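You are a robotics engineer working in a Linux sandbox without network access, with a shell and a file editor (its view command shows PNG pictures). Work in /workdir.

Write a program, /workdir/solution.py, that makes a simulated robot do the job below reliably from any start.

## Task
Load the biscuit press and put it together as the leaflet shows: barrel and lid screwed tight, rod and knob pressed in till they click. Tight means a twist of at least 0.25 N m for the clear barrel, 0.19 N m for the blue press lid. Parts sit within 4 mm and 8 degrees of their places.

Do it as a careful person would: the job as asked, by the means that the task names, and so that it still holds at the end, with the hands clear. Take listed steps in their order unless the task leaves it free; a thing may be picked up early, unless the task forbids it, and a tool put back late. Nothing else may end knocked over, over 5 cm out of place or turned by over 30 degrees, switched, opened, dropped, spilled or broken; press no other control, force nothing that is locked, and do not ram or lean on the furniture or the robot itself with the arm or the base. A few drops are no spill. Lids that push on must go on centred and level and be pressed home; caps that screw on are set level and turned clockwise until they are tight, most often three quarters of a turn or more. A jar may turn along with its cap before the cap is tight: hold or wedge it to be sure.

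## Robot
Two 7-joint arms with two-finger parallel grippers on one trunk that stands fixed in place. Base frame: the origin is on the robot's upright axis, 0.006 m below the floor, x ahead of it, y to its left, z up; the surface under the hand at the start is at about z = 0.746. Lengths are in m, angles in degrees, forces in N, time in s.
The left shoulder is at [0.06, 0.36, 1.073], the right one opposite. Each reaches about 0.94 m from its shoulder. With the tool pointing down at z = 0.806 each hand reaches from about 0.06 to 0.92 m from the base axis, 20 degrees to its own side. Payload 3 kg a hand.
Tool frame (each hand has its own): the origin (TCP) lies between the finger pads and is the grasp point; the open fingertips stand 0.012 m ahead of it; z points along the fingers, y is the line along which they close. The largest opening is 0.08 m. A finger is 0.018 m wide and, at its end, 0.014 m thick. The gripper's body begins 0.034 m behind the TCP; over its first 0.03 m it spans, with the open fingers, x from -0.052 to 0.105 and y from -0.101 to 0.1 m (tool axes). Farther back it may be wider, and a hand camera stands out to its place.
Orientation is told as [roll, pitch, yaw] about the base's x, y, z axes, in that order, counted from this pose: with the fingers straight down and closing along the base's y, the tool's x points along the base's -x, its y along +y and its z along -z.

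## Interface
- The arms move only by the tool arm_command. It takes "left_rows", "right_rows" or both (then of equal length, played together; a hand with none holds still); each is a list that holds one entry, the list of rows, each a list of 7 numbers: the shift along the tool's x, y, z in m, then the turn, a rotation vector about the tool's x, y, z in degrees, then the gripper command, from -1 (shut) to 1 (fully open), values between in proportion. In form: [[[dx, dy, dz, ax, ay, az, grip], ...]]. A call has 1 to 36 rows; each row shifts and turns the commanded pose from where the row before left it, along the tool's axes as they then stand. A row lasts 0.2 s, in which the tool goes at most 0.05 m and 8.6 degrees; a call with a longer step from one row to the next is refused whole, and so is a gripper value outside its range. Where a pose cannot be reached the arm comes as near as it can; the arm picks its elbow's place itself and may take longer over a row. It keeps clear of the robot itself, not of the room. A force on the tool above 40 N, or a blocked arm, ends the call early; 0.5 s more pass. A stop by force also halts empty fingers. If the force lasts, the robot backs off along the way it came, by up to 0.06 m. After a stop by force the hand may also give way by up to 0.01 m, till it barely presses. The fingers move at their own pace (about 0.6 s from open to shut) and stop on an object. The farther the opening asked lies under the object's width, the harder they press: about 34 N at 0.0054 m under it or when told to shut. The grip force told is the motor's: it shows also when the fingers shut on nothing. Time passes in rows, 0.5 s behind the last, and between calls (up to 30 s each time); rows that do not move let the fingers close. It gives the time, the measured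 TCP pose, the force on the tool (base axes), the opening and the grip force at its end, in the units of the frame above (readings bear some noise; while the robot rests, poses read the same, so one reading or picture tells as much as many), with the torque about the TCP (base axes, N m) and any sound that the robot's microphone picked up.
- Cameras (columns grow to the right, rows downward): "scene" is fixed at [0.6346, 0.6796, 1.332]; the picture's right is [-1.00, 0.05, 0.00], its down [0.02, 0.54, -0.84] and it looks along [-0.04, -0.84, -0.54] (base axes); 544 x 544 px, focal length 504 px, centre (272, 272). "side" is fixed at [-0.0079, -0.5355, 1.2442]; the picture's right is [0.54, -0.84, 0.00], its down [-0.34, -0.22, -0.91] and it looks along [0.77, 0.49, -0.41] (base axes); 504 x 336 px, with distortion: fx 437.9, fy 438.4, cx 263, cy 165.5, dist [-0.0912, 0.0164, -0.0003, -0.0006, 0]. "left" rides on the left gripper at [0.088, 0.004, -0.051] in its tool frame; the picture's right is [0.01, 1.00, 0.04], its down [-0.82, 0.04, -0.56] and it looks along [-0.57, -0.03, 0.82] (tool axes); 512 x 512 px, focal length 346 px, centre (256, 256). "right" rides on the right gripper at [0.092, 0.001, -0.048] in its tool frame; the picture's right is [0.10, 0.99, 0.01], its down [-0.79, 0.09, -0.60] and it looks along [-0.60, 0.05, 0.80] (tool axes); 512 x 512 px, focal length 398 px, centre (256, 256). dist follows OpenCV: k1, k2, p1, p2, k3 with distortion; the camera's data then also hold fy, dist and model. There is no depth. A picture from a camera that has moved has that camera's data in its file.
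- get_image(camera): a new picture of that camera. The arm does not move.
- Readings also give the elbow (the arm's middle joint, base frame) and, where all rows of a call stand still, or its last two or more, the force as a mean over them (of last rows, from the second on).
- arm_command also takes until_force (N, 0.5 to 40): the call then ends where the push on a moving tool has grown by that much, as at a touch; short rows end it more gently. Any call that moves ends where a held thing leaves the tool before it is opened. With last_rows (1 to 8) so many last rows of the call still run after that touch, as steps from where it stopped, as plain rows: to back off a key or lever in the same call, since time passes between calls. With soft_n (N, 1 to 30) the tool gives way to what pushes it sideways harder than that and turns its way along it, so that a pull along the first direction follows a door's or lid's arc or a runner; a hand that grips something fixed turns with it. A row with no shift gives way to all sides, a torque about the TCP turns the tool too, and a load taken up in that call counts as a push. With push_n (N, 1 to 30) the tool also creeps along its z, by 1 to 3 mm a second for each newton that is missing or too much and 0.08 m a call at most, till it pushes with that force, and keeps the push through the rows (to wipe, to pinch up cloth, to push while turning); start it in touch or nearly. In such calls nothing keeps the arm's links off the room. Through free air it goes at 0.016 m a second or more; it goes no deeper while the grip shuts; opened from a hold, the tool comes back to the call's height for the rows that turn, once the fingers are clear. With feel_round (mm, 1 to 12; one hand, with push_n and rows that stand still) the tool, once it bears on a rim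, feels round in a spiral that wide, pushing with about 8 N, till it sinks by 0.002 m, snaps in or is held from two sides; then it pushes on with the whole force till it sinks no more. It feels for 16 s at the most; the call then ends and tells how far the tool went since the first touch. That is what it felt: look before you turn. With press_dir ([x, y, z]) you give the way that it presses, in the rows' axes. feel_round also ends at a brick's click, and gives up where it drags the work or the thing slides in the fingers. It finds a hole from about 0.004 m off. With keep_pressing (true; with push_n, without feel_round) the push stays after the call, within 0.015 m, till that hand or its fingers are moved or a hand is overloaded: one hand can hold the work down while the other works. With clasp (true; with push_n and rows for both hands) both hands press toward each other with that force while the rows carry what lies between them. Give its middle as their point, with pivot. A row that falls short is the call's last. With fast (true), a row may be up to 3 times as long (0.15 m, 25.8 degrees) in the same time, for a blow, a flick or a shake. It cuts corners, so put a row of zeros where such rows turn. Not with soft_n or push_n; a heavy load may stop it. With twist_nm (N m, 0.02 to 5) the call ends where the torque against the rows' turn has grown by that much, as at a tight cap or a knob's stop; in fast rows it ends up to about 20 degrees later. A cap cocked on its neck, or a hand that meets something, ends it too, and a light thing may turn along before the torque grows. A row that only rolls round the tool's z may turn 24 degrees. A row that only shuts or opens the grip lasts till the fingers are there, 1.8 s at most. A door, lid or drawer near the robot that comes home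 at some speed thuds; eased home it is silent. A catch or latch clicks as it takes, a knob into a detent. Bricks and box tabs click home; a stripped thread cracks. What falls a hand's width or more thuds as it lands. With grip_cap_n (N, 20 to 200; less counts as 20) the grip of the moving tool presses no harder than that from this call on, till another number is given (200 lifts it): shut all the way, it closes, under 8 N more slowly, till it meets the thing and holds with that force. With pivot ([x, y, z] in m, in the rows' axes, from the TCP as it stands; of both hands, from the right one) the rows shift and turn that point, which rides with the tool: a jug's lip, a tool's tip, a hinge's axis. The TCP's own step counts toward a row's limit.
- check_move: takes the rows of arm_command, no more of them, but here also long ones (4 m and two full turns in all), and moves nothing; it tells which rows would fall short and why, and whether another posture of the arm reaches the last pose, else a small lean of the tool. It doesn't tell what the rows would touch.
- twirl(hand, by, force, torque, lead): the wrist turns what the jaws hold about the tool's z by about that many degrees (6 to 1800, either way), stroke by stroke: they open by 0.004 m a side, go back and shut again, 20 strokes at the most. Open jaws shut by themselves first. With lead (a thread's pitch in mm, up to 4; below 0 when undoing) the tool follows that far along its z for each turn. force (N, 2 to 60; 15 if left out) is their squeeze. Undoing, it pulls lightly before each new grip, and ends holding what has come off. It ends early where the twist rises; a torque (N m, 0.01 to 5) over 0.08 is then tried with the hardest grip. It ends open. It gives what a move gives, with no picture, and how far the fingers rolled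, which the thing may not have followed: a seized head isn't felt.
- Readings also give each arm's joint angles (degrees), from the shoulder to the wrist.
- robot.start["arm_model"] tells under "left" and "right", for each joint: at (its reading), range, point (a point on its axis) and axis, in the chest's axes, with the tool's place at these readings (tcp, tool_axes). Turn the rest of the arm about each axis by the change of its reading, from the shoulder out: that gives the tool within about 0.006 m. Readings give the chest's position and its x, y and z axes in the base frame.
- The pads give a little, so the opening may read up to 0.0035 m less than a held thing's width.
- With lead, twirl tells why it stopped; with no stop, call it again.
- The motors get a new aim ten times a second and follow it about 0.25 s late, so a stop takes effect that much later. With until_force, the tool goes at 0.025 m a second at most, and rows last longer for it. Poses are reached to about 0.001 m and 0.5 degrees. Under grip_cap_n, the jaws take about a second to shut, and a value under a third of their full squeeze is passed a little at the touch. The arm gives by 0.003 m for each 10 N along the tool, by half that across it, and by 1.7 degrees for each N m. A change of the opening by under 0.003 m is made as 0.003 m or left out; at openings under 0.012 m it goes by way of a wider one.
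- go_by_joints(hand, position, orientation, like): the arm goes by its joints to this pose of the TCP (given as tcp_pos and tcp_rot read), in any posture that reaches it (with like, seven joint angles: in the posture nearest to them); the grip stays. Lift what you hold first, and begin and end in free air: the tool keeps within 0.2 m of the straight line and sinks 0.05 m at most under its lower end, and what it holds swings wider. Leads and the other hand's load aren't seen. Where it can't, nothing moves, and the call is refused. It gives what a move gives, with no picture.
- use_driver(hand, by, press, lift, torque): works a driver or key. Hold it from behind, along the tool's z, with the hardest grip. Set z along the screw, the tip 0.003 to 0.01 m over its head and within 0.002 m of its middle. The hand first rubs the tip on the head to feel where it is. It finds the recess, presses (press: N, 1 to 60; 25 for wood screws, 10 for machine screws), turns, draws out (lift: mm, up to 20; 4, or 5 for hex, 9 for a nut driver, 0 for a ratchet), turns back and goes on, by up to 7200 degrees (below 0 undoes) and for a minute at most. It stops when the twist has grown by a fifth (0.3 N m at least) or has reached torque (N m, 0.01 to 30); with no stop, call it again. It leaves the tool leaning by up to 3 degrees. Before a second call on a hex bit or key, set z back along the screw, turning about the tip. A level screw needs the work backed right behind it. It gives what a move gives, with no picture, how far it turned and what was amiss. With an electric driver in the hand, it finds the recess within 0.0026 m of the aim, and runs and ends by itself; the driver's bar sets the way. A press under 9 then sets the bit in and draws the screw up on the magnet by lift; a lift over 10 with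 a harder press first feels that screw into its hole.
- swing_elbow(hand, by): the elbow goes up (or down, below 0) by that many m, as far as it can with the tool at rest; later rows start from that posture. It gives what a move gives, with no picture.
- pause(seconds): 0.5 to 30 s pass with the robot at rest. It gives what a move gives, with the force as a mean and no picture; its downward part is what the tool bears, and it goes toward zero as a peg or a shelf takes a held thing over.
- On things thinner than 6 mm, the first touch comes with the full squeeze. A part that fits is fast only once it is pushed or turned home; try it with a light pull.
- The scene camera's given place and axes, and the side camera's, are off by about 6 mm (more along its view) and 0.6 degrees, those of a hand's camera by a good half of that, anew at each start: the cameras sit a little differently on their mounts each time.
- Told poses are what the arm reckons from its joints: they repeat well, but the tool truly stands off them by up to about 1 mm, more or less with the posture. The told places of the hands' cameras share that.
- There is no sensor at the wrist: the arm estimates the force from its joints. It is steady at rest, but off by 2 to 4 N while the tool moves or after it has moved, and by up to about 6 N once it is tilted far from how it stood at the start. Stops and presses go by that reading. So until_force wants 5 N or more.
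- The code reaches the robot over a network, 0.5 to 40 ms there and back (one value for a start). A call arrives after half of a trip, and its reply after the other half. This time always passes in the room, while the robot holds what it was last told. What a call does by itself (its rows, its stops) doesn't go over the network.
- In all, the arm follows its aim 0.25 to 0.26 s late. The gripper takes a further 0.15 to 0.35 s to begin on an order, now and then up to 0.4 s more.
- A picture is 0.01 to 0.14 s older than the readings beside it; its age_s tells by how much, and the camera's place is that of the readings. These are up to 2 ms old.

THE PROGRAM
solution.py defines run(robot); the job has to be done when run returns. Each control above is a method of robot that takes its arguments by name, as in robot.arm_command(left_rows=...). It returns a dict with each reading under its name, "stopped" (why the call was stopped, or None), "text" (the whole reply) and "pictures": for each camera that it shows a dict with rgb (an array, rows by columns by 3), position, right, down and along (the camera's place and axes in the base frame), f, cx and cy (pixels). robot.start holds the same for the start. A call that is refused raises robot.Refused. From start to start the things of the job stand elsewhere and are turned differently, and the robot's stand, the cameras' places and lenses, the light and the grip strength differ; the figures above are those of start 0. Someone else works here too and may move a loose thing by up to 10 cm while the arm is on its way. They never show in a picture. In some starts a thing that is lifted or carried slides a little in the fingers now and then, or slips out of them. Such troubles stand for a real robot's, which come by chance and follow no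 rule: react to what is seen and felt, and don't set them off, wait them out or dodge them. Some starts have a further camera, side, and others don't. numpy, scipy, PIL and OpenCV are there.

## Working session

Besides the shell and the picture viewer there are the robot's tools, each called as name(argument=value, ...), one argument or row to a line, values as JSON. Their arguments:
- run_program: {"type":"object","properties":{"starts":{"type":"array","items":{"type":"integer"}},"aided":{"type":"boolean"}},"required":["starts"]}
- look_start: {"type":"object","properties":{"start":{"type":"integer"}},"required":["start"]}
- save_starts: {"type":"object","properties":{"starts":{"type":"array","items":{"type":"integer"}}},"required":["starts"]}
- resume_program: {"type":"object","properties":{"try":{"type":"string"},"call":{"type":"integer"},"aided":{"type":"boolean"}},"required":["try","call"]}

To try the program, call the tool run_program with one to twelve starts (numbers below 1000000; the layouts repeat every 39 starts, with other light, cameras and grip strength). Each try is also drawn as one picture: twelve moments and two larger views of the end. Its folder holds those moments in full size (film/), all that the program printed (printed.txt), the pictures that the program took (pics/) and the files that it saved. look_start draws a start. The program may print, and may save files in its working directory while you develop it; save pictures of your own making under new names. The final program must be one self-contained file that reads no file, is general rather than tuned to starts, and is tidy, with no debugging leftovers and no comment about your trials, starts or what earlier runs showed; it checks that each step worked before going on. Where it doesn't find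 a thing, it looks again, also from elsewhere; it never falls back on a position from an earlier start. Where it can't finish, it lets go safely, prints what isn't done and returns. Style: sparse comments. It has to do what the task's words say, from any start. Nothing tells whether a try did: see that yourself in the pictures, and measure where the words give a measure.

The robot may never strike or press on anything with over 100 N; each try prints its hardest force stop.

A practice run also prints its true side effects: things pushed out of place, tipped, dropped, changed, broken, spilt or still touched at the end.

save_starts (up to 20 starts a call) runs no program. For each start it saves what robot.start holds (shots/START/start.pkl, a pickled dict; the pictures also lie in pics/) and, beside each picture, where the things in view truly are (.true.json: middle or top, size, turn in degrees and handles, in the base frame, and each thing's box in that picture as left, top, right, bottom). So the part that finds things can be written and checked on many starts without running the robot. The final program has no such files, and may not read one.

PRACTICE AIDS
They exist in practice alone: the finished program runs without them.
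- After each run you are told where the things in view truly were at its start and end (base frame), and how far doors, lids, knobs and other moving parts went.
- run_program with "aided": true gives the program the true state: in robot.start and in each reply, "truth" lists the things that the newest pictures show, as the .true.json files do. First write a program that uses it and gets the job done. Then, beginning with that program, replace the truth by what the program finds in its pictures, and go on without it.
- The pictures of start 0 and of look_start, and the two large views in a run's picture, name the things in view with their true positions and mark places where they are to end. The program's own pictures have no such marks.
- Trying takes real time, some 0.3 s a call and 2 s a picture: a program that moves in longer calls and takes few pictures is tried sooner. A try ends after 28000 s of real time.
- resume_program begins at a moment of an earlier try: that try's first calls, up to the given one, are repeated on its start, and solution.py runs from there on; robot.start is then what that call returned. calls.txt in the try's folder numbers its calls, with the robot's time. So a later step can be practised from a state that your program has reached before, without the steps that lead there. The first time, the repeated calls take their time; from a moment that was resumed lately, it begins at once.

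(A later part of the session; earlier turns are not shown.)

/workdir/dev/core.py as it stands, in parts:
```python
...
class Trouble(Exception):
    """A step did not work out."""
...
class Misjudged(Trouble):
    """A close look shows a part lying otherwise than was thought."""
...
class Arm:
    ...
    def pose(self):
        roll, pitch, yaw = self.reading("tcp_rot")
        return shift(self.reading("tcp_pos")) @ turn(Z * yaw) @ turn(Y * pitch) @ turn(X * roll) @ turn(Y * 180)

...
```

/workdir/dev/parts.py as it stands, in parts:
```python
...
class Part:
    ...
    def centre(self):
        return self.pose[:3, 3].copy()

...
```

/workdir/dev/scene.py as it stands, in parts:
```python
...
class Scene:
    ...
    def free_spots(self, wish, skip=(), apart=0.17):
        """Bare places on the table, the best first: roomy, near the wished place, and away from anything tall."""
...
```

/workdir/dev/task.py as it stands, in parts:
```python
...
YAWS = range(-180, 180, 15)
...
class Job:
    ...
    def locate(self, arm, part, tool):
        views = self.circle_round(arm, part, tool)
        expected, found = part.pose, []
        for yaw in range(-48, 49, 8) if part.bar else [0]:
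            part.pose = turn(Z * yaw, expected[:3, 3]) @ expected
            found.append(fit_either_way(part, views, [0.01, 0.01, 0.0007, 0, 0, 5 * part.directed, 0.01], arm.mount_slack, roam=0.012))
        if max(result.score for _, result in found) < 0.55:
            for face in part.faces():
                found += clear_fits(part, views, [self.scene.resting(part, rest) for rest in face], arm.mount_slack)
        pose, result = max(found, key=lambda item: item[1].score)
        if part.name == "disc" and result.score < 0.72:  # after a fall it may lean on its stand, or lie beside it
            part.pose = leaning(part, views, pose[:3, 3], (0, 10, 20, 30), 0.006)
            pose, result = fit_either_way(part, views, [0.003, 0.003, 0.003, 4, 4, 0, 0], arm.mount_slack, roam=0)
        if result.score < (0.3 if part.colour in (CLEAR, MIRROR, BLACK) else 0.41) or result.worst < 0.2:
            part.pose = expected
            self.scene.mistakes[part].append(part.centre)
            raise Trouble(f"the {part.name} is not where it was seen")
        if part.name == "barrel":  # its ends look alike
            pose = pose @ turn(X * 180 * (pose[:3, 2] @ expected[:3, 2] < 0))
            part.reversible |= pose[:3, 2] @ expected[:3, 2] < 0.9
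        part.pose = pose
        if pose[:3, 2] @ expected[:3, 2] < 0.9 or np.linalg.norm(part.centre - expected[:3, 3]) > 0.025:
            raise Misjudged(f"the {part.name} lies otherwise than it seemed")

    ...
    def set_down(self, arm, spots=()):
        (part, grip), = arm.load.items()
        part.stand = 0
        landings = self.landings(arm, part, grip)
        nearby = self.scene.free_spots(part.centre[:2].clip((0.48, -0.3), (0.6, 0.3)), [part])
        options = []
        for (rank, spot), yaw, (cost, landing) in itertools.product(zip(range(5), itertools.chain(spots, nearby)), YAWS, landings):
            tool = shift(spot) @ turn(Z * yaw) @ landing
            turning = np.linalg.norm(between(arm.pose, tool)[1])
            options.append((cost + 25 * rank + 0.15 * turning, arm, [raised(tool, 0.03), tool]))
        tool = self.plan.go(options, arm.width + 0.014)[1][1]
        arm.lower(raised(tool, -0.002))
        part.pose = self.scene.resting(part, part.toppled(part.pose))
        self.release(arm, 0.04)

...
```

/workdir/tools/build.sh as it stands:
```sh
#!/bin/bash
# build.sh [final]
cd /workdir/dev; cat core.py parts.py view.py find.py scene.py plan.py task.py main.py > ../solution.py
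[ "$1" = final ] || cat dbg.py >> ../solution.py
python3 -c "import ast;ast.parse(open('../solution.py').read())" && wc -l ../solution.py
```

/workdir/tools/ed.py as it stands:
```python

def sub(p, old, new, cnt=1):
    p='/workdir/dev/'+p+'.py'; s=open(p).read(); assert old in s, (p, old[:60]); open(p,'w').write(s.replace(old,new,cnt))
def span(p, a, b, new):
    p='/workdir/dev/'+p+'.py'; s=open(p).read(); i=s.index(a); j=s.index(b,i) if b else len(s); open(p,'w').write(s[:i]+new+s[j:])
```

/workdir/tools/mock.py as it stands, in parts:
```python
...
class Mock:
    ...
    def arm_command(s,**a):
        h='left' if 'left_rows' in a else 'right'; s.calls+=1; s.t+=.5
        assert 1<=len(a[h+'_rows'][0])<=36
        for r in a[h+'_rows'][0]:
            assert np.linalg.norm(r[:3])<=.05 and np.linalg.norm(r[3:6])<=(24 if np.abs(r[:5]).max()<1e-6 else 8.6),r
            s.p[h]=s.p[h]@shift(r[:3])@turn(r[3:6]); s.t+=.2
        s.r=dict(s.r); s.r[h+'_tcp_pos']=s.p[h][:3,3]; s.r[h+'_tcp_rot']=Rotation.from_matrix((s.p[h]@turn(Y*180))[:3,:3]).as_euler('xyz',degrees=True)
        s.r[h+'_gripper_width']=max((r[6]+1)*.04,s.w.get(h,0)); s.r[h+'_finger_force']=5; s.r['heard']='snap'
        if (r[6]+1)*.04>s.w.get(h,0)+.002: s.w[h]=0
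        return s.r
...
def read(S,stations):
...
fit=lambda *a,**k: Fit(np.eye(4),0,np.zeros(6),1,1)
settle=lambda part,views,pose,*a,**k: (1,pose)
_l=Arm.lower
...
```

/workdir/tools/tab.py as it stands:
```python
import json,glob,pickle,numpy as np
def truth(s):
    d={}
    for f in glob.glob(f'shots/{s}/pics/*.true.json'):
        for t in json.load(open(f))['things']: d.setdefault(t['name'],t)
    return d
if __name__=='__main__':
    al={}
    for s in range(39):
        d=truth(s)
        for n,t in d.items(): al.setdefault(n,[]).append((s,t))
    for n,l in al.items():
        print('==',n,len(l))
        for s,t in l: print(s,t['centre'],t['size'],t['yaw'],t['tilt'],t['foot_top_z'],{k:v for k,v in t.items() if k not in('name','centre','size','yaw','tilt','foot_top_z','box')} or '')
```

```bash
cd /workdir && cat > /tmp/e.py <<'E'
exec(open('tools/ed.py').read())
span('task','''            part.reversible |= pose''','''            raise Misjudged(''','''        part.pose, turned = pose, pose[:3, 2] @ expected[:3, 2] < 0.85
        if turned and part.name == "barrel":
            part.reversible = True
            raise Trouble("the barrel has fallen over")
        if turned or np.linalg.norm(part.centre - expected[:3, 3]) > 0.025:
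''')
E
python3 /tmp/e.py; bash tools/build.sh; export OMP_NUM_THREADS=1; (python3 -W ignore tools/mock.py 0 1 14 > /tmp/a.txt 2>&1 & python3 -W ignore tools/mock.py 3 5 20 > /tmp/b.txt 2>&1; wait); cat /tmp/a.txt /tmp/b.txt | sed 's/<[^>]*>//g; s/  */ /g' | cut -c1-230
```

```text
2197 ../solution.py
0 [ 0.84 -0.07] FAIL[stand the foot: the fingers missed the foot @['stand_foot', 'take', 'pick']] | 84s 83c 38p cpu1
1 [ 0.86 -0.24] FAIL[stand the foot: the fingers missed the foot @['stand_foot', 'take', 'pick']] | 84s 83c 38p cpu1
14 [ 0.7 -0.22] FAIL[stand the foot: the fingers missed the foot @['stand_foot', 'take', 'pick']] | 81s 83c 38p cpu1
3 [ 0.62 -0.22] FAIL[stand the foot: the fingers missed the foot @['stand_foot', 'take', 'pick']] | 82s 83c 38p cpu1
5 [0.7 0.2] FAIL[stand the foot: the fingers missed the foot @['stand_foot', 'take', 'pick']] | 82s 83c 38p cpu1
20 [ 0.8 -0.15] FAIL[stand the foot: the fingers missed the foot @['stand_foot', 'take', 'pick']] | 84s 83c 38p cpu1
```

```bash
cd /workdir && sed -i 's/s.w.get(h,0)+.002: s.w\[h\]=0/s.w.get(h,0)+.009: s.w[h]=0/' tools/mock.py && export OMP_NUM_THREADS=1; (python3 -W ignore tools/mock.py 0 1 14 > /tmp/a.txt 2>&1 & python3 -W ignore tools/mock.py 3 5 20 > /tmp/b.txt 2>&1; wait); cat /tmp/a.txt /tmp/b.txt | sed 's/<[^>]*>//g; s/  */ /g' | cut -c1-230
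```

```text
 0 left [ 817 136 804 0 -25 -104] [ 606 -26 809 0 65 -105] ..............................................xx
0 [0.48 0. ] fooR-20 disL barL-25 lidR-27 lidR-15(4) lidR-27(4) lidR45(4) lidR-27 lidR45 FAIL[screw in the barrel: the lid does not come to stand @['', 'fit_barrel', 'try_lid']] | 453s 274c 82p cpu11
1 [0.46 0.04] fooR-10(4) disL barR45(4) lidR-27(3) lidR45 lidR-27(4) lidR-30 lidR-27 lidR-30(4) FAIL[screw in the barrel: the lid does not come to stand @['', 'fit_barrel', 'try_lid']] | 424s 273c 82p cpu9
 14 right [772 10 790 -8 0 139] [ 586 65 795 -113 90 0] ...........................................xxx!!!!
14 [ 0.47 -0.01] fooR(4) disL barR lidR-27 lidL45 lidR-27 lidL-25 lidR-27 lidL-25 FAIL[screw in the barrel: the lid does not come to stand @['', 'fit_barrel', 'try_lid']] | 430s 271c 82p cpu11
 3 left [ 749 261 789 0 -15 -150] [ 583 2 794 0 75 -120] ...............................................xxx
3 [ 0.45 -0.02] fooR disL barL-15(4) lidR-20(2) lidR-15(4) lidR-27 lidR-30(4) lidR-27 lidR45 FAIL[screw in the barrel: the lid does not come to stand @['', 'fit_barrel', 'try_lid']] | 443s 273c 82p cpu14
 5 right [ 697 -143 795 0 45 -76] [ 552 -112 800 0 -45 -150] .............................................................x
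5 [0.48 0. ] fooL(3) disL barR45(4) lidR-27(4) lidR-30 lidR-27(4) lidR-30 lidR-27 lidR-30 FAIL[screw in the barrel: the lid does not come to stand @['', 'fit_barrel', 'try_lid']] | 427s 272c 82p cpu10
 20 left [660 193 804 0 0 -50] [478 83 809 105 90 0] ......................................xxxx
20 [ 0.43 -0.06] fooR disL barL(3) lidL-27(4) lidL-25 lidL-27 lidR-15 lidL-27 lidL FAIL[screw in the barrel: the lid does not come to stand @['', 'fit_barrel', 'try_lid']] | 447s 271c 82p cpu12
```

```bash
cd /workdir && sed -i 's/^settle=lambda/fit_either_way=lambda part,*a,**k: (part.pose,fit())\nsettle=lambda/' tools/mock.py && export OMP_NUM_THREADS=1; (python3 -W ignore tools/mock.py 0 1 14 > /tmp/a.txt 2>&1 & python3 -W ignore tools/mock.py 3 5 20 > /tmp/b.txt 2>&1; wait); cat /tmp/a.txt /tmp/b.txt | sed 's/<[^>]*>//g; s/  */ /g' | grep -v '\.\.\.\.' | cut -c1-230
```

```text
0 [0.48 0. ] fooR-20 disL barL-25 lidL43 barR-32 barR-15 barR screw25 screw10 douL pisR rodL lidR lidR lidR43(4) screw9 colR hanR knoL10 | 1056s 658c 161p cpu23
1 [0.46 0.04] fooR-10(4) disL barR45(4) lidR43(3) barR-32 barR45 barR screw25 screw14 douL-10(4) pisL-10(3) rodL lidR43(4) screw10 colR(4) hanR-10(4) knoR | 1035s 639c 159p cpu22
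14 [ 0.47 -0.01] fooR(4) disL barR lidR43 barL screw25 screw11 douL pisR rodL lidR43 screw8 colR40 hanR knoR20(4) | 977s 610c 155p cpu24
3 [ 0.45 -0.02] fooR disL barL-15(4) lidR-20(2) lidL43 barR screw25 screw7 douL pisR(4) rodL lidR lidR lidR43 screw9 colR(4) hanL(4) knoR | 1049s 654c 163p cpu28
5 [0.48 0. ] fooL(3) disL barR45(4) lidR(4) lidL43 barR-32 barR45 barR screw25 screw8 douL(4) pisL(4) rodL lidR43(4) screw7 colR-10(4) hanR(4) knoL10 | 1028s 642c 159p cpu28
20 [ 0.43 -0.06] fooR disL barL(3) lidR43(4) barL-32 barL-25 barL screw25 screw10 douR pisR(4) rodL lidR43 screw9 colL-20(4) hanR(4) knoR10(3) | 1013s 624c 157p cpu27
```

```bash
cd /workdir && cat > /tmp/e.py <<'E'
exec(open('tools/ed.py').read())
sub('task','''        nearby = self.scene.free_spots(part.centre[:2].clip((0.48, -0.3), (0.6, 0.3)), [part])
        options = []
        for (rank, spot), yaw, (cost, landing) in itertools.product(zip(range(5), itertools.chain(spots, nearby)), YAWS, landings):
''','''        wish = part.centre[:2].clip((0.48, -0.3), (0.58, 0.3)) if part.lying else (0.5, 0.25 * arm.sign)
        spots = itertools.chain(spots, self.scene.free_spots(wish, [part]))
        options = []
        for (rank, spot), yaw, (cost, landing) in itertools.product(zip(range(5), spots), YAWS, landings):
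''')
E
python3 /tmp/e.py; bash tools/build.sh; export OMP_NUM_THREADS=1; (python3 -W ignore tools/mock.py 0 > /tmp/a.txt 2>&1 & python3 -W ignore tools/mock.py 3 > /tmp/b.txt 2>&1; wait); cat /tmp/a.txt /tmp/b.txt | sed 's/<[^>]*>//g; s/  */ /g' | cut -c1-230
```

```text
2198 ../solution.py
 0 left [ 817 136 804 0 -25 -104] [ 606 -26 809 0 65 -105] ..............................................xx
 0 left [ 716 -110 798 0 43 75] [ 632 -103 803 0 43 90] .......................................xx
 0 left [784 21 795 0 10 165] [599 8 800 0 10 150] ...................................xxxx
0 [0.48 0. ] fooR-20 disL barL-25 lidL43 barR-32 barR45 barR screw25 screw10 douL pisR rodL lidR lidR43 screw9 colR hanR knoL10 | 1045s 645c 159p cpu25
 3 left [ 749 261 789 0 -15 -150] [ 583 2 794 0 75 -120] ...............................................xxx
 3 left [ 459 -245 783 0 43 -150] [ 502 -212 788 0 43 90] ..................................................................xx
 3 left [ 459 -245 783 0 43 -150] [ 502 -212 788 0 43 90] ..................................................................xx
 3 right [614 -74 792 0 0 -15] [563 -59 797 0 0 75] ...................................xx
 3 right [ 835 -232 783 0 0 0] [554 -81 788 0 0 75] .....................................xxx
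 3 left [782 82 777 0 0 -27] [562 12 782 0 0 0] ........................................xxx
 3 right [ 807 -333 781 0 0 0] [ 539 -102 786 0 0 75] ...........................................xxx
3 [ 0.45 -0.02] fooR disL barL-15(4) lidR-20(2) lidL43 barR screw25 screw7 douL pisR(4) rodL lidL43 screw9 colR(4) hanL(4) knoR | 1019s 628c 159p cpu31
```

```bash
cd /workdir && rm -f resume.txt && bash tools/build.sh && wc -l solution.py dev/*.py && ls runs | tail -5
```

```text
2198 ../solution.py
  2198 solution.py
    25 dev/base0.py
    46 dev/base1.py
   276 dev/core.py
   123 dev/dbg.py
    24 dev/dbg_old.py
   168 dev/find.py
    18 dev/main.py
   159 dev/parts.py
   163 dev/plan.py
   256 dev/scene.py
   890 dev/task.py
   145 dev/view.py
  4491 total
070_start198
071_start193
072_start197
073_start197
074_start197
```

```bash
cd /workdir && sed -n 1,480p dev/task.py
```

```text
# In nominal mm: the width at which a part is gripped; how far below its top the pads' middle goes when it stands and
# when it lies; the part that it enters or goes over; the part that bears it, and how far its bottom ends above that
# one's; and how much higher it stands before it is screwed or pressed home.
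Fitting = collections.namedtuple("Fitting", "width depth depth_lying mate base seat proud")
FITTINGS = {
    "foot": Fitting(57.5, 10, 9, None, None, 0, 0),
    "disc": Fitting(46.5, 2, 1.5, "foot", "foot", 12, 0),
    "barrel": Fitting(47, 13, 18, "foot", "foot", 15, 6),
    "dough": Fitting(38.5, 26, 32, "barrel", "foot", 15, 0),
    "piston": Fitting(20, 1.5, 3, "barrel", "foot", 95, 0),
    "rod": Fitting(8, 15, 42, "piston", "piston", 12, 1.3),
    "lid": Fitting(56.5, 8, 9, "rod", "foot", 105, 6.5),
    "collar": Fitting(23, 0.5, 5, "rod", "foot", 131, 0),
    "handle": Fitting(22, 4, 5, "rod", "rod", 66, 0),
    "knob": Fitting(23, 4, 5, "rod", "rod", 83, 1),
}
# How a part may be taken: the hand's tilts, how far askew to the part it comes, and its yaws if the part is round.
Approach = collections.namedtuple("Approach", "tilts skew yaws", defaults=(0, range(-180, 180, 15)))
THREADED = "barrel", "lid"
TILTS = 0, 10, -10, 20, -20, 30, -28, 40
SKEWS = 0, 20, 35, 45, 54
SIDEWAYS = 90, 80, 100, 70, 110, 60, 120
YAWS = range(-180, 180, 15)
BEARINGS = np.array([35, 72, 110])
BARREL_HOLD = (100, 90, 110, 120), (88, 83)
LID_YAWS, LID_TILT = (68, 80, 56, 92), 43
PITCH = 0.003
TIGHT = 0.55


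def top_of(part):
    if part.pose[2, 2] > 0.7:
        return apply(part.pose, Z * part.length / 2)
    return part.centre + Z * (part.surface()[:, 2].max() - part.centre[2])


def grip_width(part):
    return 2 * part.radius if part.inverted else mm(FITTINGS[part.name].width)


def held(part, tool):
    """The part's pose in the tool frame, once the pads have centred it and lined it up."""
    grip = np.linalg.solve(tool, part.pose)
    if part.reversible and grip[:3, 3] @ grip[:3, 2] > 0:
        grip = grip @ turn(X * 180)
    axis = grip[:3, 2]
    grip = turn(np.degrees(np.cross(axis, unit(axis * [1, 0, 1])))) @ grip
    return shift(-Y * grip[1, 3]) @ grip


def pads_at(point, yaw, tilt):
    return backed(tool_pose(point, yaw, tilt), 0.0035)


class Job:
    def __init__(self, robot):
        Part.scale = 1.0
        self.rig = Rig(robot)
        self.arms = self.rig.arms
        self.scene = Scene()
        self.plan = Planner(self.scene)
        self.parts, self.press = self.scene.parts, self.scene.press

    # Looking

    def survey(self, aside=0.0):
        stations = []
        for arm in self.arms:
            self.plan.park(arm.other)
            for x, y, lean in ((0.45, 0.36, 52), (0.6, 0.38, 22), (0.6, 0.13, 22), (0.45, 0.1, 52), (0.38, 0.13, 12), (0.38, 0.38, 12)):
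                tool = self.plan.station(arm, x + aside, y + aside, lean)
                views = []
                with contextlib.suppress(Cramped):
                    for step in (-X, 0 * X, Y * arm.sign):
                        self.plan.travel(arm, shift(step * 0.045) @ tool, OPEN)
                        views.append(arm.view())
                    stations.append((views[1], views[0], views[2]))
        self.plan.park(arm)
        self.scene.read(stations)

    def view(self, arm):
        view = arm.view()
        for low, high in finger_boxes(arm.other.width):
            box = apply(arm.other.pose, corners(low - 0.001, high + 0.001))
            if ((box - view.position) @ view.axes[2]).min() > 0.02:
                view.blank(box)
        return view

    def circle_round(self, arm, part, tool, near=0.05):
        """Two pictures down the tool's axis, rolled against each other, so that the camera's errors cancel."""
        aimed = shift(top_of(part) - tool[:3, 3]) @ tool
        options = [(400 * extra + 0.5 * (90 - abs(roll)), arm,
                    [backed(aimed, near + extra) @ turn(Z * angle) for angle in np.linspace(roll, 0, 7)])
                   for extra in (0, 0.025, 0.055, 0.1, 0.16) for roll in (90, -90, 60, -60, 35, -35)]
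        poses = self.plan.go(options, OPEN)[1]
        first = self.view(arm)
        if not arm.move(poses[-1], swing=15):
            raise Trouble(f"the {arm.side} arm stopped on its way")
        return [first, self.view(arm)]

    def locate(self, arm, part, tool):
        views = self.circle_round(arm, part, tool)
        expected, found = part.pose, []
        for yaw in range(-48, 49, 8) if part.bar else [0]:
            part.pose = turn(Z * yaw, expected[:3, 3]) @ expected
            found.append(fit_either_way(part, views, [0.01, 0.01, 0.0007, 0, 0, 5 * part.directed, 0.01], arm.mount_slack, roam=0.012))
        if max(result.score for _, result in found) < 0.55:
            for face in part.faces():
                found += clear_fits(part, views, [self.scene.resting(part, rest) for rest in face], arm.mount_slack)
        pose, result = max(found, key=lambda item: item[1].score)
        if part.name == "disc" and result.score < 0.72:  # after a fall it may lean on its stand, or lie beside it
            part.pose = leaning(part, views, pose[:3, 3], (0, 10, 20, 30), 0.006)
            pose, result = fit_either_way(part, views, [0.003, 0.003, 0.003, 4, 4, 0, 0], arm.mount_slack, roam=0)
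        if result.score < (0.3 if part.colour in (CLEAR, MIRROR, BLACK) else 0.41) or result.worst < 0.2:
            part.pose = expected
            self.scene.mistakes[part].append(part.centre)
            raise Trouble(f"the {part.name} is not where it was seen")
        if part.name == "barrel":  # its ends look alike
            pose = pose @ turn(X * 180 * (pose[:3, 2] @ expected[:3, 2] < 0))
        part.pose, turned = pose, pose[:3, 2] @ expected[:3, 2] < 0.85
        if turned and part.name == "barrel":
            part.reversible = True
            raise Trouble("the barrel has fallen over")
        if turned or np.linalg.norm(part.centre - expected[:3, 3]) > 0.025:
            raise Misjudged(f"the {part.name} lies otherwise than it seemed")

    def fit_press(self, views, freedom, **options):
        result = fit(self.scene.marks(), views, freedom, cover=self.press, **options)
        if result.score < 0.2:
            raise Trouble("the press is not where it was")
        return result.motion

    def locate_press(self, arm, views):
        motion = self.fit_press(views, [0.01, 0.01, 0, 0, 0, 0, 0], slack=arm.mount_slack, roam=0.012)
        for part in self.press:
            part.pose = motion @ part.pose

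    def astray(self, view, reach):
        """How far off its reckoned place, sideways and upward, the view shows the press."""
        axes = turn(Z * heading(self.press[0].centre - view.position))[:3, :3]
        return self.fit_press([view], [0, reach, reach, 0, 0, 0, 0], axes=axes, roam=reach)[:3, 3]

    def side_view(self, view):
        """Shifts the view into line with the press, which takes out the error of the camera's place."""
        view.displace(-self.astray(view, 0.003))
        return view

    def side_views(self, watcher, point):
        views = []
        for bearing in watcher.sign * BEARINGS:
            with contextlib.suppress(Cramped):
                self.plan.watch(watcher, point, bearing)
            views.append(self.view(watcher))
        self.locate_press(watcher, views)
        return [self.side_view(view) for view in views]

    def sight(self, arm, mate, views):
        """Measures how the held part really stands to its mate; it may have slid or turned in the fingers."""
        (part, grip), = arm.load.items()
        arm.check_load()
        own = arm.view()
        mate.pose = self.refined(mate, views)[0]
        found = []
        for pitch, slide in itertools.product(range(-24, 25, 4), np.arange(-1, 9) * 0.003):
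            pose = raised(arm.pose @ turn(Y * pitch) @ grip, -slide)
            score, best = settle(part, views, pose, 0.0015)
            trust = (1 - 0.08 * bool(pitch) - 0.08 * bool(slide)) * (1 - 0.004 * abs(pitch))
            found.append((trust * (score + settle(part, [own], pose, 0.0015)[0]), best))
        part.pose = max(found, key=lambda item: item[0])[1]
        result = fit([part], views, [0.002, 0.002, 0.002, 0.5, 2, 0.5, 0], axes=arm.pose[:3, :3], roam=0)
        if result.score < 0.2:
            return
        # Over a millimetre or two the reckoning is as good as the pictures, and the pads allow no more than that.
        seen = np.linalg.solve(arm.pose, result.motion @ part.pose)
        slid = seen[:3, 3] - grip[:3, 3]
        slid[1] = np.clip(slid[1], -0.0012, 0.0012)
        seen[:3, 3] = grip[:3, 3] + slid * np.interp(np.abs(slid), [0.0015, 0.003], [0.45, 1])
        arm.load = {part: seen}

    def refined(self, part, views):
        """The pose of a part of the press within its play, and how well it matches there."""
        lean = 1.5 * (part.name == "rod")
        part.pose = settle(part, views, part.pose, 0.003, self.press)[1]
        result = fit([part], views, [0.001, 0.001, 0.001, lean, lean, 10 * part.directed, 0], cover=self.press, roam=0)
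        return result.motion @ part.pose, result.score

    def calibrate(self, arm):
        """Fits the camera's mount and the parts' scale to pictures of the foot from all round."""
        foot = self.parts["foot"]
        self.plan.park(arm.other)
        views = (self.circle_round(arm, foot, tool_pose(foot.centre, 0), 0.15)
                 + self.circle_round(arm, foot, tool_pose(foot.centre, 30 * arm.sign))
                 + self.circle_round(arm, foot, tool_pose(foot.centre, -170 * arm.sign)))

        def fitted(depth):  # the camera's place is least well known along its view
            arm.mount_error[:] = *arm.along * depth, 0, 0, 0
            return fit([foot], views, [0.01, 0.01, 0, 0, 0, 0, 0.01], MOUNT_SLACK, roam=0.012)

        depth = max(np.linspace(-0.018, 0.018, 10), key=lambda one: fitted(one).score)
        result = fitted(depth + fitted(depth).mount[:3] @ arm.along)
        if result.score < 0.53 or result.worst < 0.35:
            arm.mount_error[:], arm.mount_slack = 0, MOUNT_SLACK
            raise Trouble("the foot is not where it was put")
        foot.pose = result.motion @ foot.pose
        Part.scale *= 1 + result.growth / 2
        arm.mount_error += result.mount
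        arm.mount_slack = (0.0005, 0.05)

    def feel_level(self, point, beyond):
        """The height at which shut fingertips come to rest on their way down to the point and that far beyond it."""
        options = [(0, arm, [tool_pose(point + Z * height, yaw) for height in (0.04, 0.012)]) for arm in self.arms for yaw in YAWS]
        arm, (above, tool) = self.plan.go(options, 0, self.press)
        arm.lower(raised(tool, -beyond))
        level = arm.pose[2, 3] - 0.012
        arm.trim(above)
        return level

    def touch_table(self, spot):
        level = self.feel_level(spot + Z * self.scene.table, 0.017)
        if level < self.scene.table - 0.015:
            raise Trouble("the table is not where it was seen")
        self.scene.set_table(level)

    # Taking and putting

    def grasps(self, part, tilts, skew, yaws):
        """Costs and tool poses for taking the part as it rests. Fingers that come askew turn the part as they shut."""
        fitting = FITTINGS[part.name]
        if part.lying:
            ends = [part.pose[:3, 2], -part.pose[:3, 2]][:1 + part.reversible]
            for end, tilt, roll, off in itertools.product(ends, (45, 0, -15, -25, -30, -36), (0, 8, -8, 15, -15, 22, -22), {skew, -skew}):
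                point = part.centre + end * (part.length / 2 - mm(fitting.depth_lying))
                tool = turn(end * roll, point) @ pads_at(point, heading(end) + off + 180 * (tilt <= 0), tilt)
                yield 1.5 * abs(roll) - 0.5 * abs(tilt), tool
            return
        turns = [(0, yaw) for yaw in yaws]
        if part.bar or abs(part.pose[2, 2]) < 0.995:
            along = heading(part.pose[:3, 0 if part.bar else 2])
            turns = [(off, along + off + half) for off in {skew, -skew, 11, -11} for half in (0, 180)]
        for (off, yaw), tilt in itertools.product(turns, tilts):
            yield abs(tilt - tilts[0]) + 2 * abs(off), pads_at(top_of(part) - Z * mm(fitting.depth), yaw, tilt)

    def ground(self, part):
        return self.scene.table + mm(25.5 * bool(part.stand))

    def choose_grasp(self, part, approach, arms, decide):
        floor = self.ground(part) + 0.0015
        cosine, sine, _ = circle(approach.skew)
        span = (grip_width(part) + 0.018 * sine) / cosine
        for margin in (0.016, 0.007) if span < OPEN - 0.005 else ():
            opening = min(OPEN, span + margin)
            options = []
            for cost, tool in self.grasps(part, *approach):
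                tips = lowest(finger_boxes(opening), tool)
                poses = [raised(tool, top_of(part)[2] + 0.012 - tips), raised(tool, max(0, floor - tips))]
                for arm in arms:
                    righting = min(cost for cost, _ in self.landings(arm, part, held(part, tool))) if part.lying else 0
                    options.append((cost + righting + 2000 * max(0, floor - tips), arm, poses))
            with contextlib.suppress(Cramped):
                return decide(options, opening, [part])
        raise Cramped(f"there is no room to take the {part.name}")

    def pick(self, part, approach, arms):
        arm, (_, tool) = self.choose_grasp(part, approach, arms, self.plan.rank)[0]
        self.locate(arm, part, tool)
        arm, (above, tool) = self.choose_grasp(part, approach, [arm], self.plan.go)
        opening = arm.opening
        self.reach(arm, tool, above)
        flat = top_of(part)[2] < self.ground(part) + 0.0045
        if flat:
            arm.lower(raised(tool, -0.006))
            arm.nudge(Z * 0.0005)
        if not self.grip(arm, part, gently=flat):
            arm.jaws(opening)
            arm.move(above)
            self.scene.mistakes[part].append(part.centre)
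            raise Trouble(f"the fingers missed the {part.name}")
        arm.load = {part: held(part, arm.pose)}
        if not arm.nudge(Z * 0.03, step=0.01):
            raise Trouble(f"the {part.name} did not come up")
        self.scene.mistakes[part].clear()
        self.scene.handled.add(part)
        return arm

    def reach(self, arm, goal, retreat):
        """Moves the open fingers round something, and backs out if they meet it."""
        for _ in range(2):
            if arm.trim(goal, step=0.005, until_force=7):
                return
        arm.move(retreat)
        raise Trouble("something is in the fingers' way")

    def grip(self, arm, part, width=None, gently=False):
        width = mm(width) if width else grip_width(part)
        if part.name != "dough":
            arm.jaws(width + 0.004)  # at full speed the fingers would strike the part, or ride over a thin edge
            arm.jaws(width - 0.003 if gently else 0)
            return arm.squeeze() > 3 if gently else abs(arm.width - width) < 0.0045
        # The dough dents, so the fingers are driven to a width rather than shut: just narrow enough to keep it from sliding.
        tool, pinch, force = arm.aim, 0.0053, 0
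        while force < 2.25 and pinch < 0.012:
            arm.jaws(width + 0.008)
            arm.jaws(width - pinch)
            arm.follow([tool] * 8)
            arm.move(raised(tool, 0.008), step=0.004)
            force = arm.squeeze()
            arm.move(tool, step=0.004)
            pinch += (3.3 - force) / 750
        return force > 1.15

    def release(self, arm, rise=0.03):
        arm.load = {}
        arm.jaws(arm.width + 0.014)
        arm.nudge(Z * rise, step=0.015)

    def holders(self, spot, gone):
        """The arms that have room to hold the barrel from the side at that spot, once those parts are gone."""
        point = [*spot[:2], self.scene.table + mm(90) - 0.02]
        for arm in self.arms:
            with contextlib.suppress(Cramped):
                yield self.plan.rank(self.holds(arm, point, *BARREL_HOLD), OPEN, gone, alone=True)[0][0]

    def work_spots(self, part, gone):
        spots = itertools.islice(self.scene.free_spots((0.48, 0), [part], apart=0.1), 10)
        return sorted(spots, key=lambda spot: -len([*self.holders(spot, [part, *gone])]))

    def landings(self, arm, part, grip):
        """Costs and tool poses that put a held part on the table, at the origin.

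        It ends upright, or if it is held by its lower end, on its side or on its head. Where the hand cannot get low
        enough for that, a squat part is put down on its rim and settles by itself."""
        upright = np.linalg.inv(grip)
        toppling = np.degrees(np.arctan2(2 * part.radius, part.length))
        for tip in (90, -90, 180) if grip[2, 2] > 0.2 else [0]:
            ways = []
            for lean in np.linspace(-0.45, 0.45, 9) * (90 - toppling if tip % 180 else toppling):
                tool = self.scene.resting(part, turn(upright[:3, 1] * (tip + lean))) @ upright
                drop = max(0, self.scene.table + 0.005 - lowest(body_boxes(arm), tool))
                ways.append((abs(tip) + abs(lean) + 4000 * drop, raised(tool, drop)))
            yield min(ways, key=lambda way: way[0])

    def set_down(self, arm, spots=()):
        (part, grip), = arm.load.items()
        part.stand = 0
        landings = self.landings(arm, part, grip)
        wish = part.centre[:2].clip((0.48, -0.3), (0.58, 0.3)) if part.lying else (0.5, 0.25 * arm.sign)
        spots = itertools.chain(spots, self.scene.free_spots(wish, [part]))
        options = []
        for (rank, spot), yaw, (cost, landing) in itertools.product(zip(range(5), spots), YAWS, landings):
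            tool = shift(spot) @ turn(Z * yaw) @ landing
            turning = np.linalg.norm(between(arm.pose, tool)[1])
            options.append((cost + 25 * rank + 0.15 * turning, arm, [raised(tool, 0.03), tool]))
        tool = self.plan.go(options, arm.width + 0.014)[1][1]
        arm.lower(raised(tool, -0.002))
        part.pose = self.scene.resting(part, part.toppled(part.pose))
        self.release(arm, 0.04)

    def drag(self, part):
        """Draws a bar out from where the hand has no room across it, with a fingertip on either of its arms."""
        things, shell = self.scene.obstacles([part]), part.surface()

        def clearance(way):
            return distance(np.vstack(np.linspace(shell + 0.4 * way, shell + way, 5)), things).min() - 0.3 * way @ unit(part.centre)

        def options(arms):
            for arm, half, tilt in itertools.product(arms, (90, -90), TILTS):
                tool = backed(tool_pose(top_of(part), heading(part.pose[:3, 0]) + half, tilt), 0.012)
                tool = shift(0.009 * np.sign(tilt) * tool[:3, 0]) @ tool  # the fingertips' lower edge bears
                yield abs(tilt), arm, [raised(tool, 0.02), tool, shift(away) @ tool]

        away = max(0.07 * circle(np.arange(0, 360, 20)), key=clearance)
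        arm, poses = self.plan.rank([*options(self.arms)], mm(30), [part])[0]
        self.locate(arm, part, poses[1])
        self.plan.go([*options([arm])], mm(30), [part])
        arm.lower(raised(arm.aim, -0.028))
        arm.move(raised(arm.aim, -0.002), shift(away - Z * 0.002) @ arm.aim, step=0.003)
        arm.nudge(Z * 0.03, step=0.01)
        part.pose = shift(away) @ part.pose

    def take(self, part, lying_too=False, arms=()):
        """Picks a part up the way its fitting needs."""
        tilts = {"barrel": (0,), "lid": (LID_TILT,)}.get(part.name, TILTS)
        moved = []
        for _ in range(10):
            self.withdraw()
            if part.pose is None:
                raise Trouble(f"the {part.name} is not to be seen")
            with contextlib.suppress(Misjudged):
                if not part.inverted and (lying_too or not part.lying):
                    with contextlib.suppress(Cramped):
                        return self.pick(part, Approach(tilts), arms or self.arms)
                moved.append(self.rearrange(part, moved))
        raise Trouble(f"the {part.name} does not come to stand")

    def rearrange(self, part, moved):
        """Moves a part that lies wrong or is hard to get at, or else one of its neighbours; returns which it was."""
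        if part.bar and not part.lying and moved.count(part) < 2:
            with contextlib.suppress(Cramped):
                self.drag(part)
                return part
        neighbours = [other for other in self.scene.placed() if other not in (part, *moved, *self.press) and not other.stand
                      and np.linalg.norm(other.centre - part.centre) < 0.14]
        neighbours.sort(key=lambda other: np.linalg.norm(other.centre - part.centre))
        resorts = [(one, Approach((*TILTS, 47), skew)) for one in (part, *neighbours) for skew in (SKEWS if one.directed else [0])]
        for one, approach in [(part, Approach((-32, -27, 47, 42) if part.inverted else TILTS)), *resorts]:
            try:
                arm = self.pick(one, approach, self.arms)
            except Cramped:
                continue
            self.set_down(arm)
            return one
        self.scene.mistakes[part].append(part.centre)
        raise Trouble(f"the {part.name} cannot be taken")

    def summit(self):
        return max(top_of(part)[2] for part in self.press)

    def seat(self, part, loose=False):
        """The height of the part's middle in the press."""
        fitting = FITTINGS[part.name]
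        base = self.parts.get(fitting.base)
        bottom = base.centre[2] - base.length / 2 if base and base.name != "foot" else self.scene.table
        return bottom + mm(fitting.seat + loose * fitting.proud) + part.length / 2

    def entry(self, arm, mate, yaw):
        """The tool pose that holds the part upright over its mate, level with the top of the press."""
        (part, grip), = arm.load.items()
        tool = np.linalg.inv(grip)
        return shift([*top_of(mate)[:2], self.summit() + part.length / 2]) @ turn(Z * (yaw + 90 - heading(tool[:3, 1]))) @ tool

    def present(self, arm, mate):
        """Holds the part over its mate and has the other hand look at both; returns the tool's yaw."""
        part, = arm.load
        # The hand keeps out of the watcher's way; the handle goes crosswise to the hand that will steady the rod.
        hand = np.concatenate([corners(*box) for box in body_boxes(arm)])
        options = []
        for yaw in YAWS:
            entry = self.entry(arm, mate, yaw)
            bulk = (hand @ entry[:3, :3].T @ circle(arm.other.sign * BEARINGS).T).max()
            options.append((500 * bulk + 5 * bool(part.bar) * abs((yaw + 90) % 180 - 90), arm, [raised(entry, 0.03)]))
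        yaw = heading(self.plan.go(options, arm.width)[1][0][:3, 1]) - 90
        self.sight(arm, mate, self.side_views(arm.other, top_of(mate)))
        if part.name not in ("rod", "dough"):  # the rod is watched going in, and the dough creeps out of its light grip
            with contextlib.suppress(Cramped):
                self.plan.park(arm.other)
        return yaw

    def add(self, name):
        part = self.parts[name]
        try:
            if part not in self.press:
                self.insert(part)
        except Slipped:
            if np.linalg.norm((part.centre - self.press[0].centre)[:2]) > 0.02:
                raise
            self.free_hands()
            self.enrol(part)  # it may have dropped into its place
        return self.check(part)

    def enrol(self, part):
        mate = self.parts[FITTINGS[part.name].mate]
        part.pose = shift([*mate.centre[:2], self.seat(part, True)]) @ turn(Z * heading(part.pose[:3, 0]))
        part.stand = 0
        self.press.append(part)

    def insert(self, part):
        mate = self.parts[FITTINGS[part.name].mate]
        arm = self.take(part, lying_too=part.name == "rod")
        self.rig.clicks = 0
        for reach in (1, 2):
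            entry = self.entry(arm, mate, self.present(arm, mate))
            for height in (0.008, 0.004):
                arm.trim(raised(entry, height), step=0.008)
            if self.sink(arm, entry, sorted(square(reach, 0.0008), key=np.linalg.norm)):
                break
            if part.name in THREADED and self.caught(arm):
                break
            arm.trim(raised(arm.pose, entry[2, 3] + 0.03 - arm.pose[2, 3]), step=0.01)
        else:
            raise Trouble(f"the {part.name} does not go in")
```

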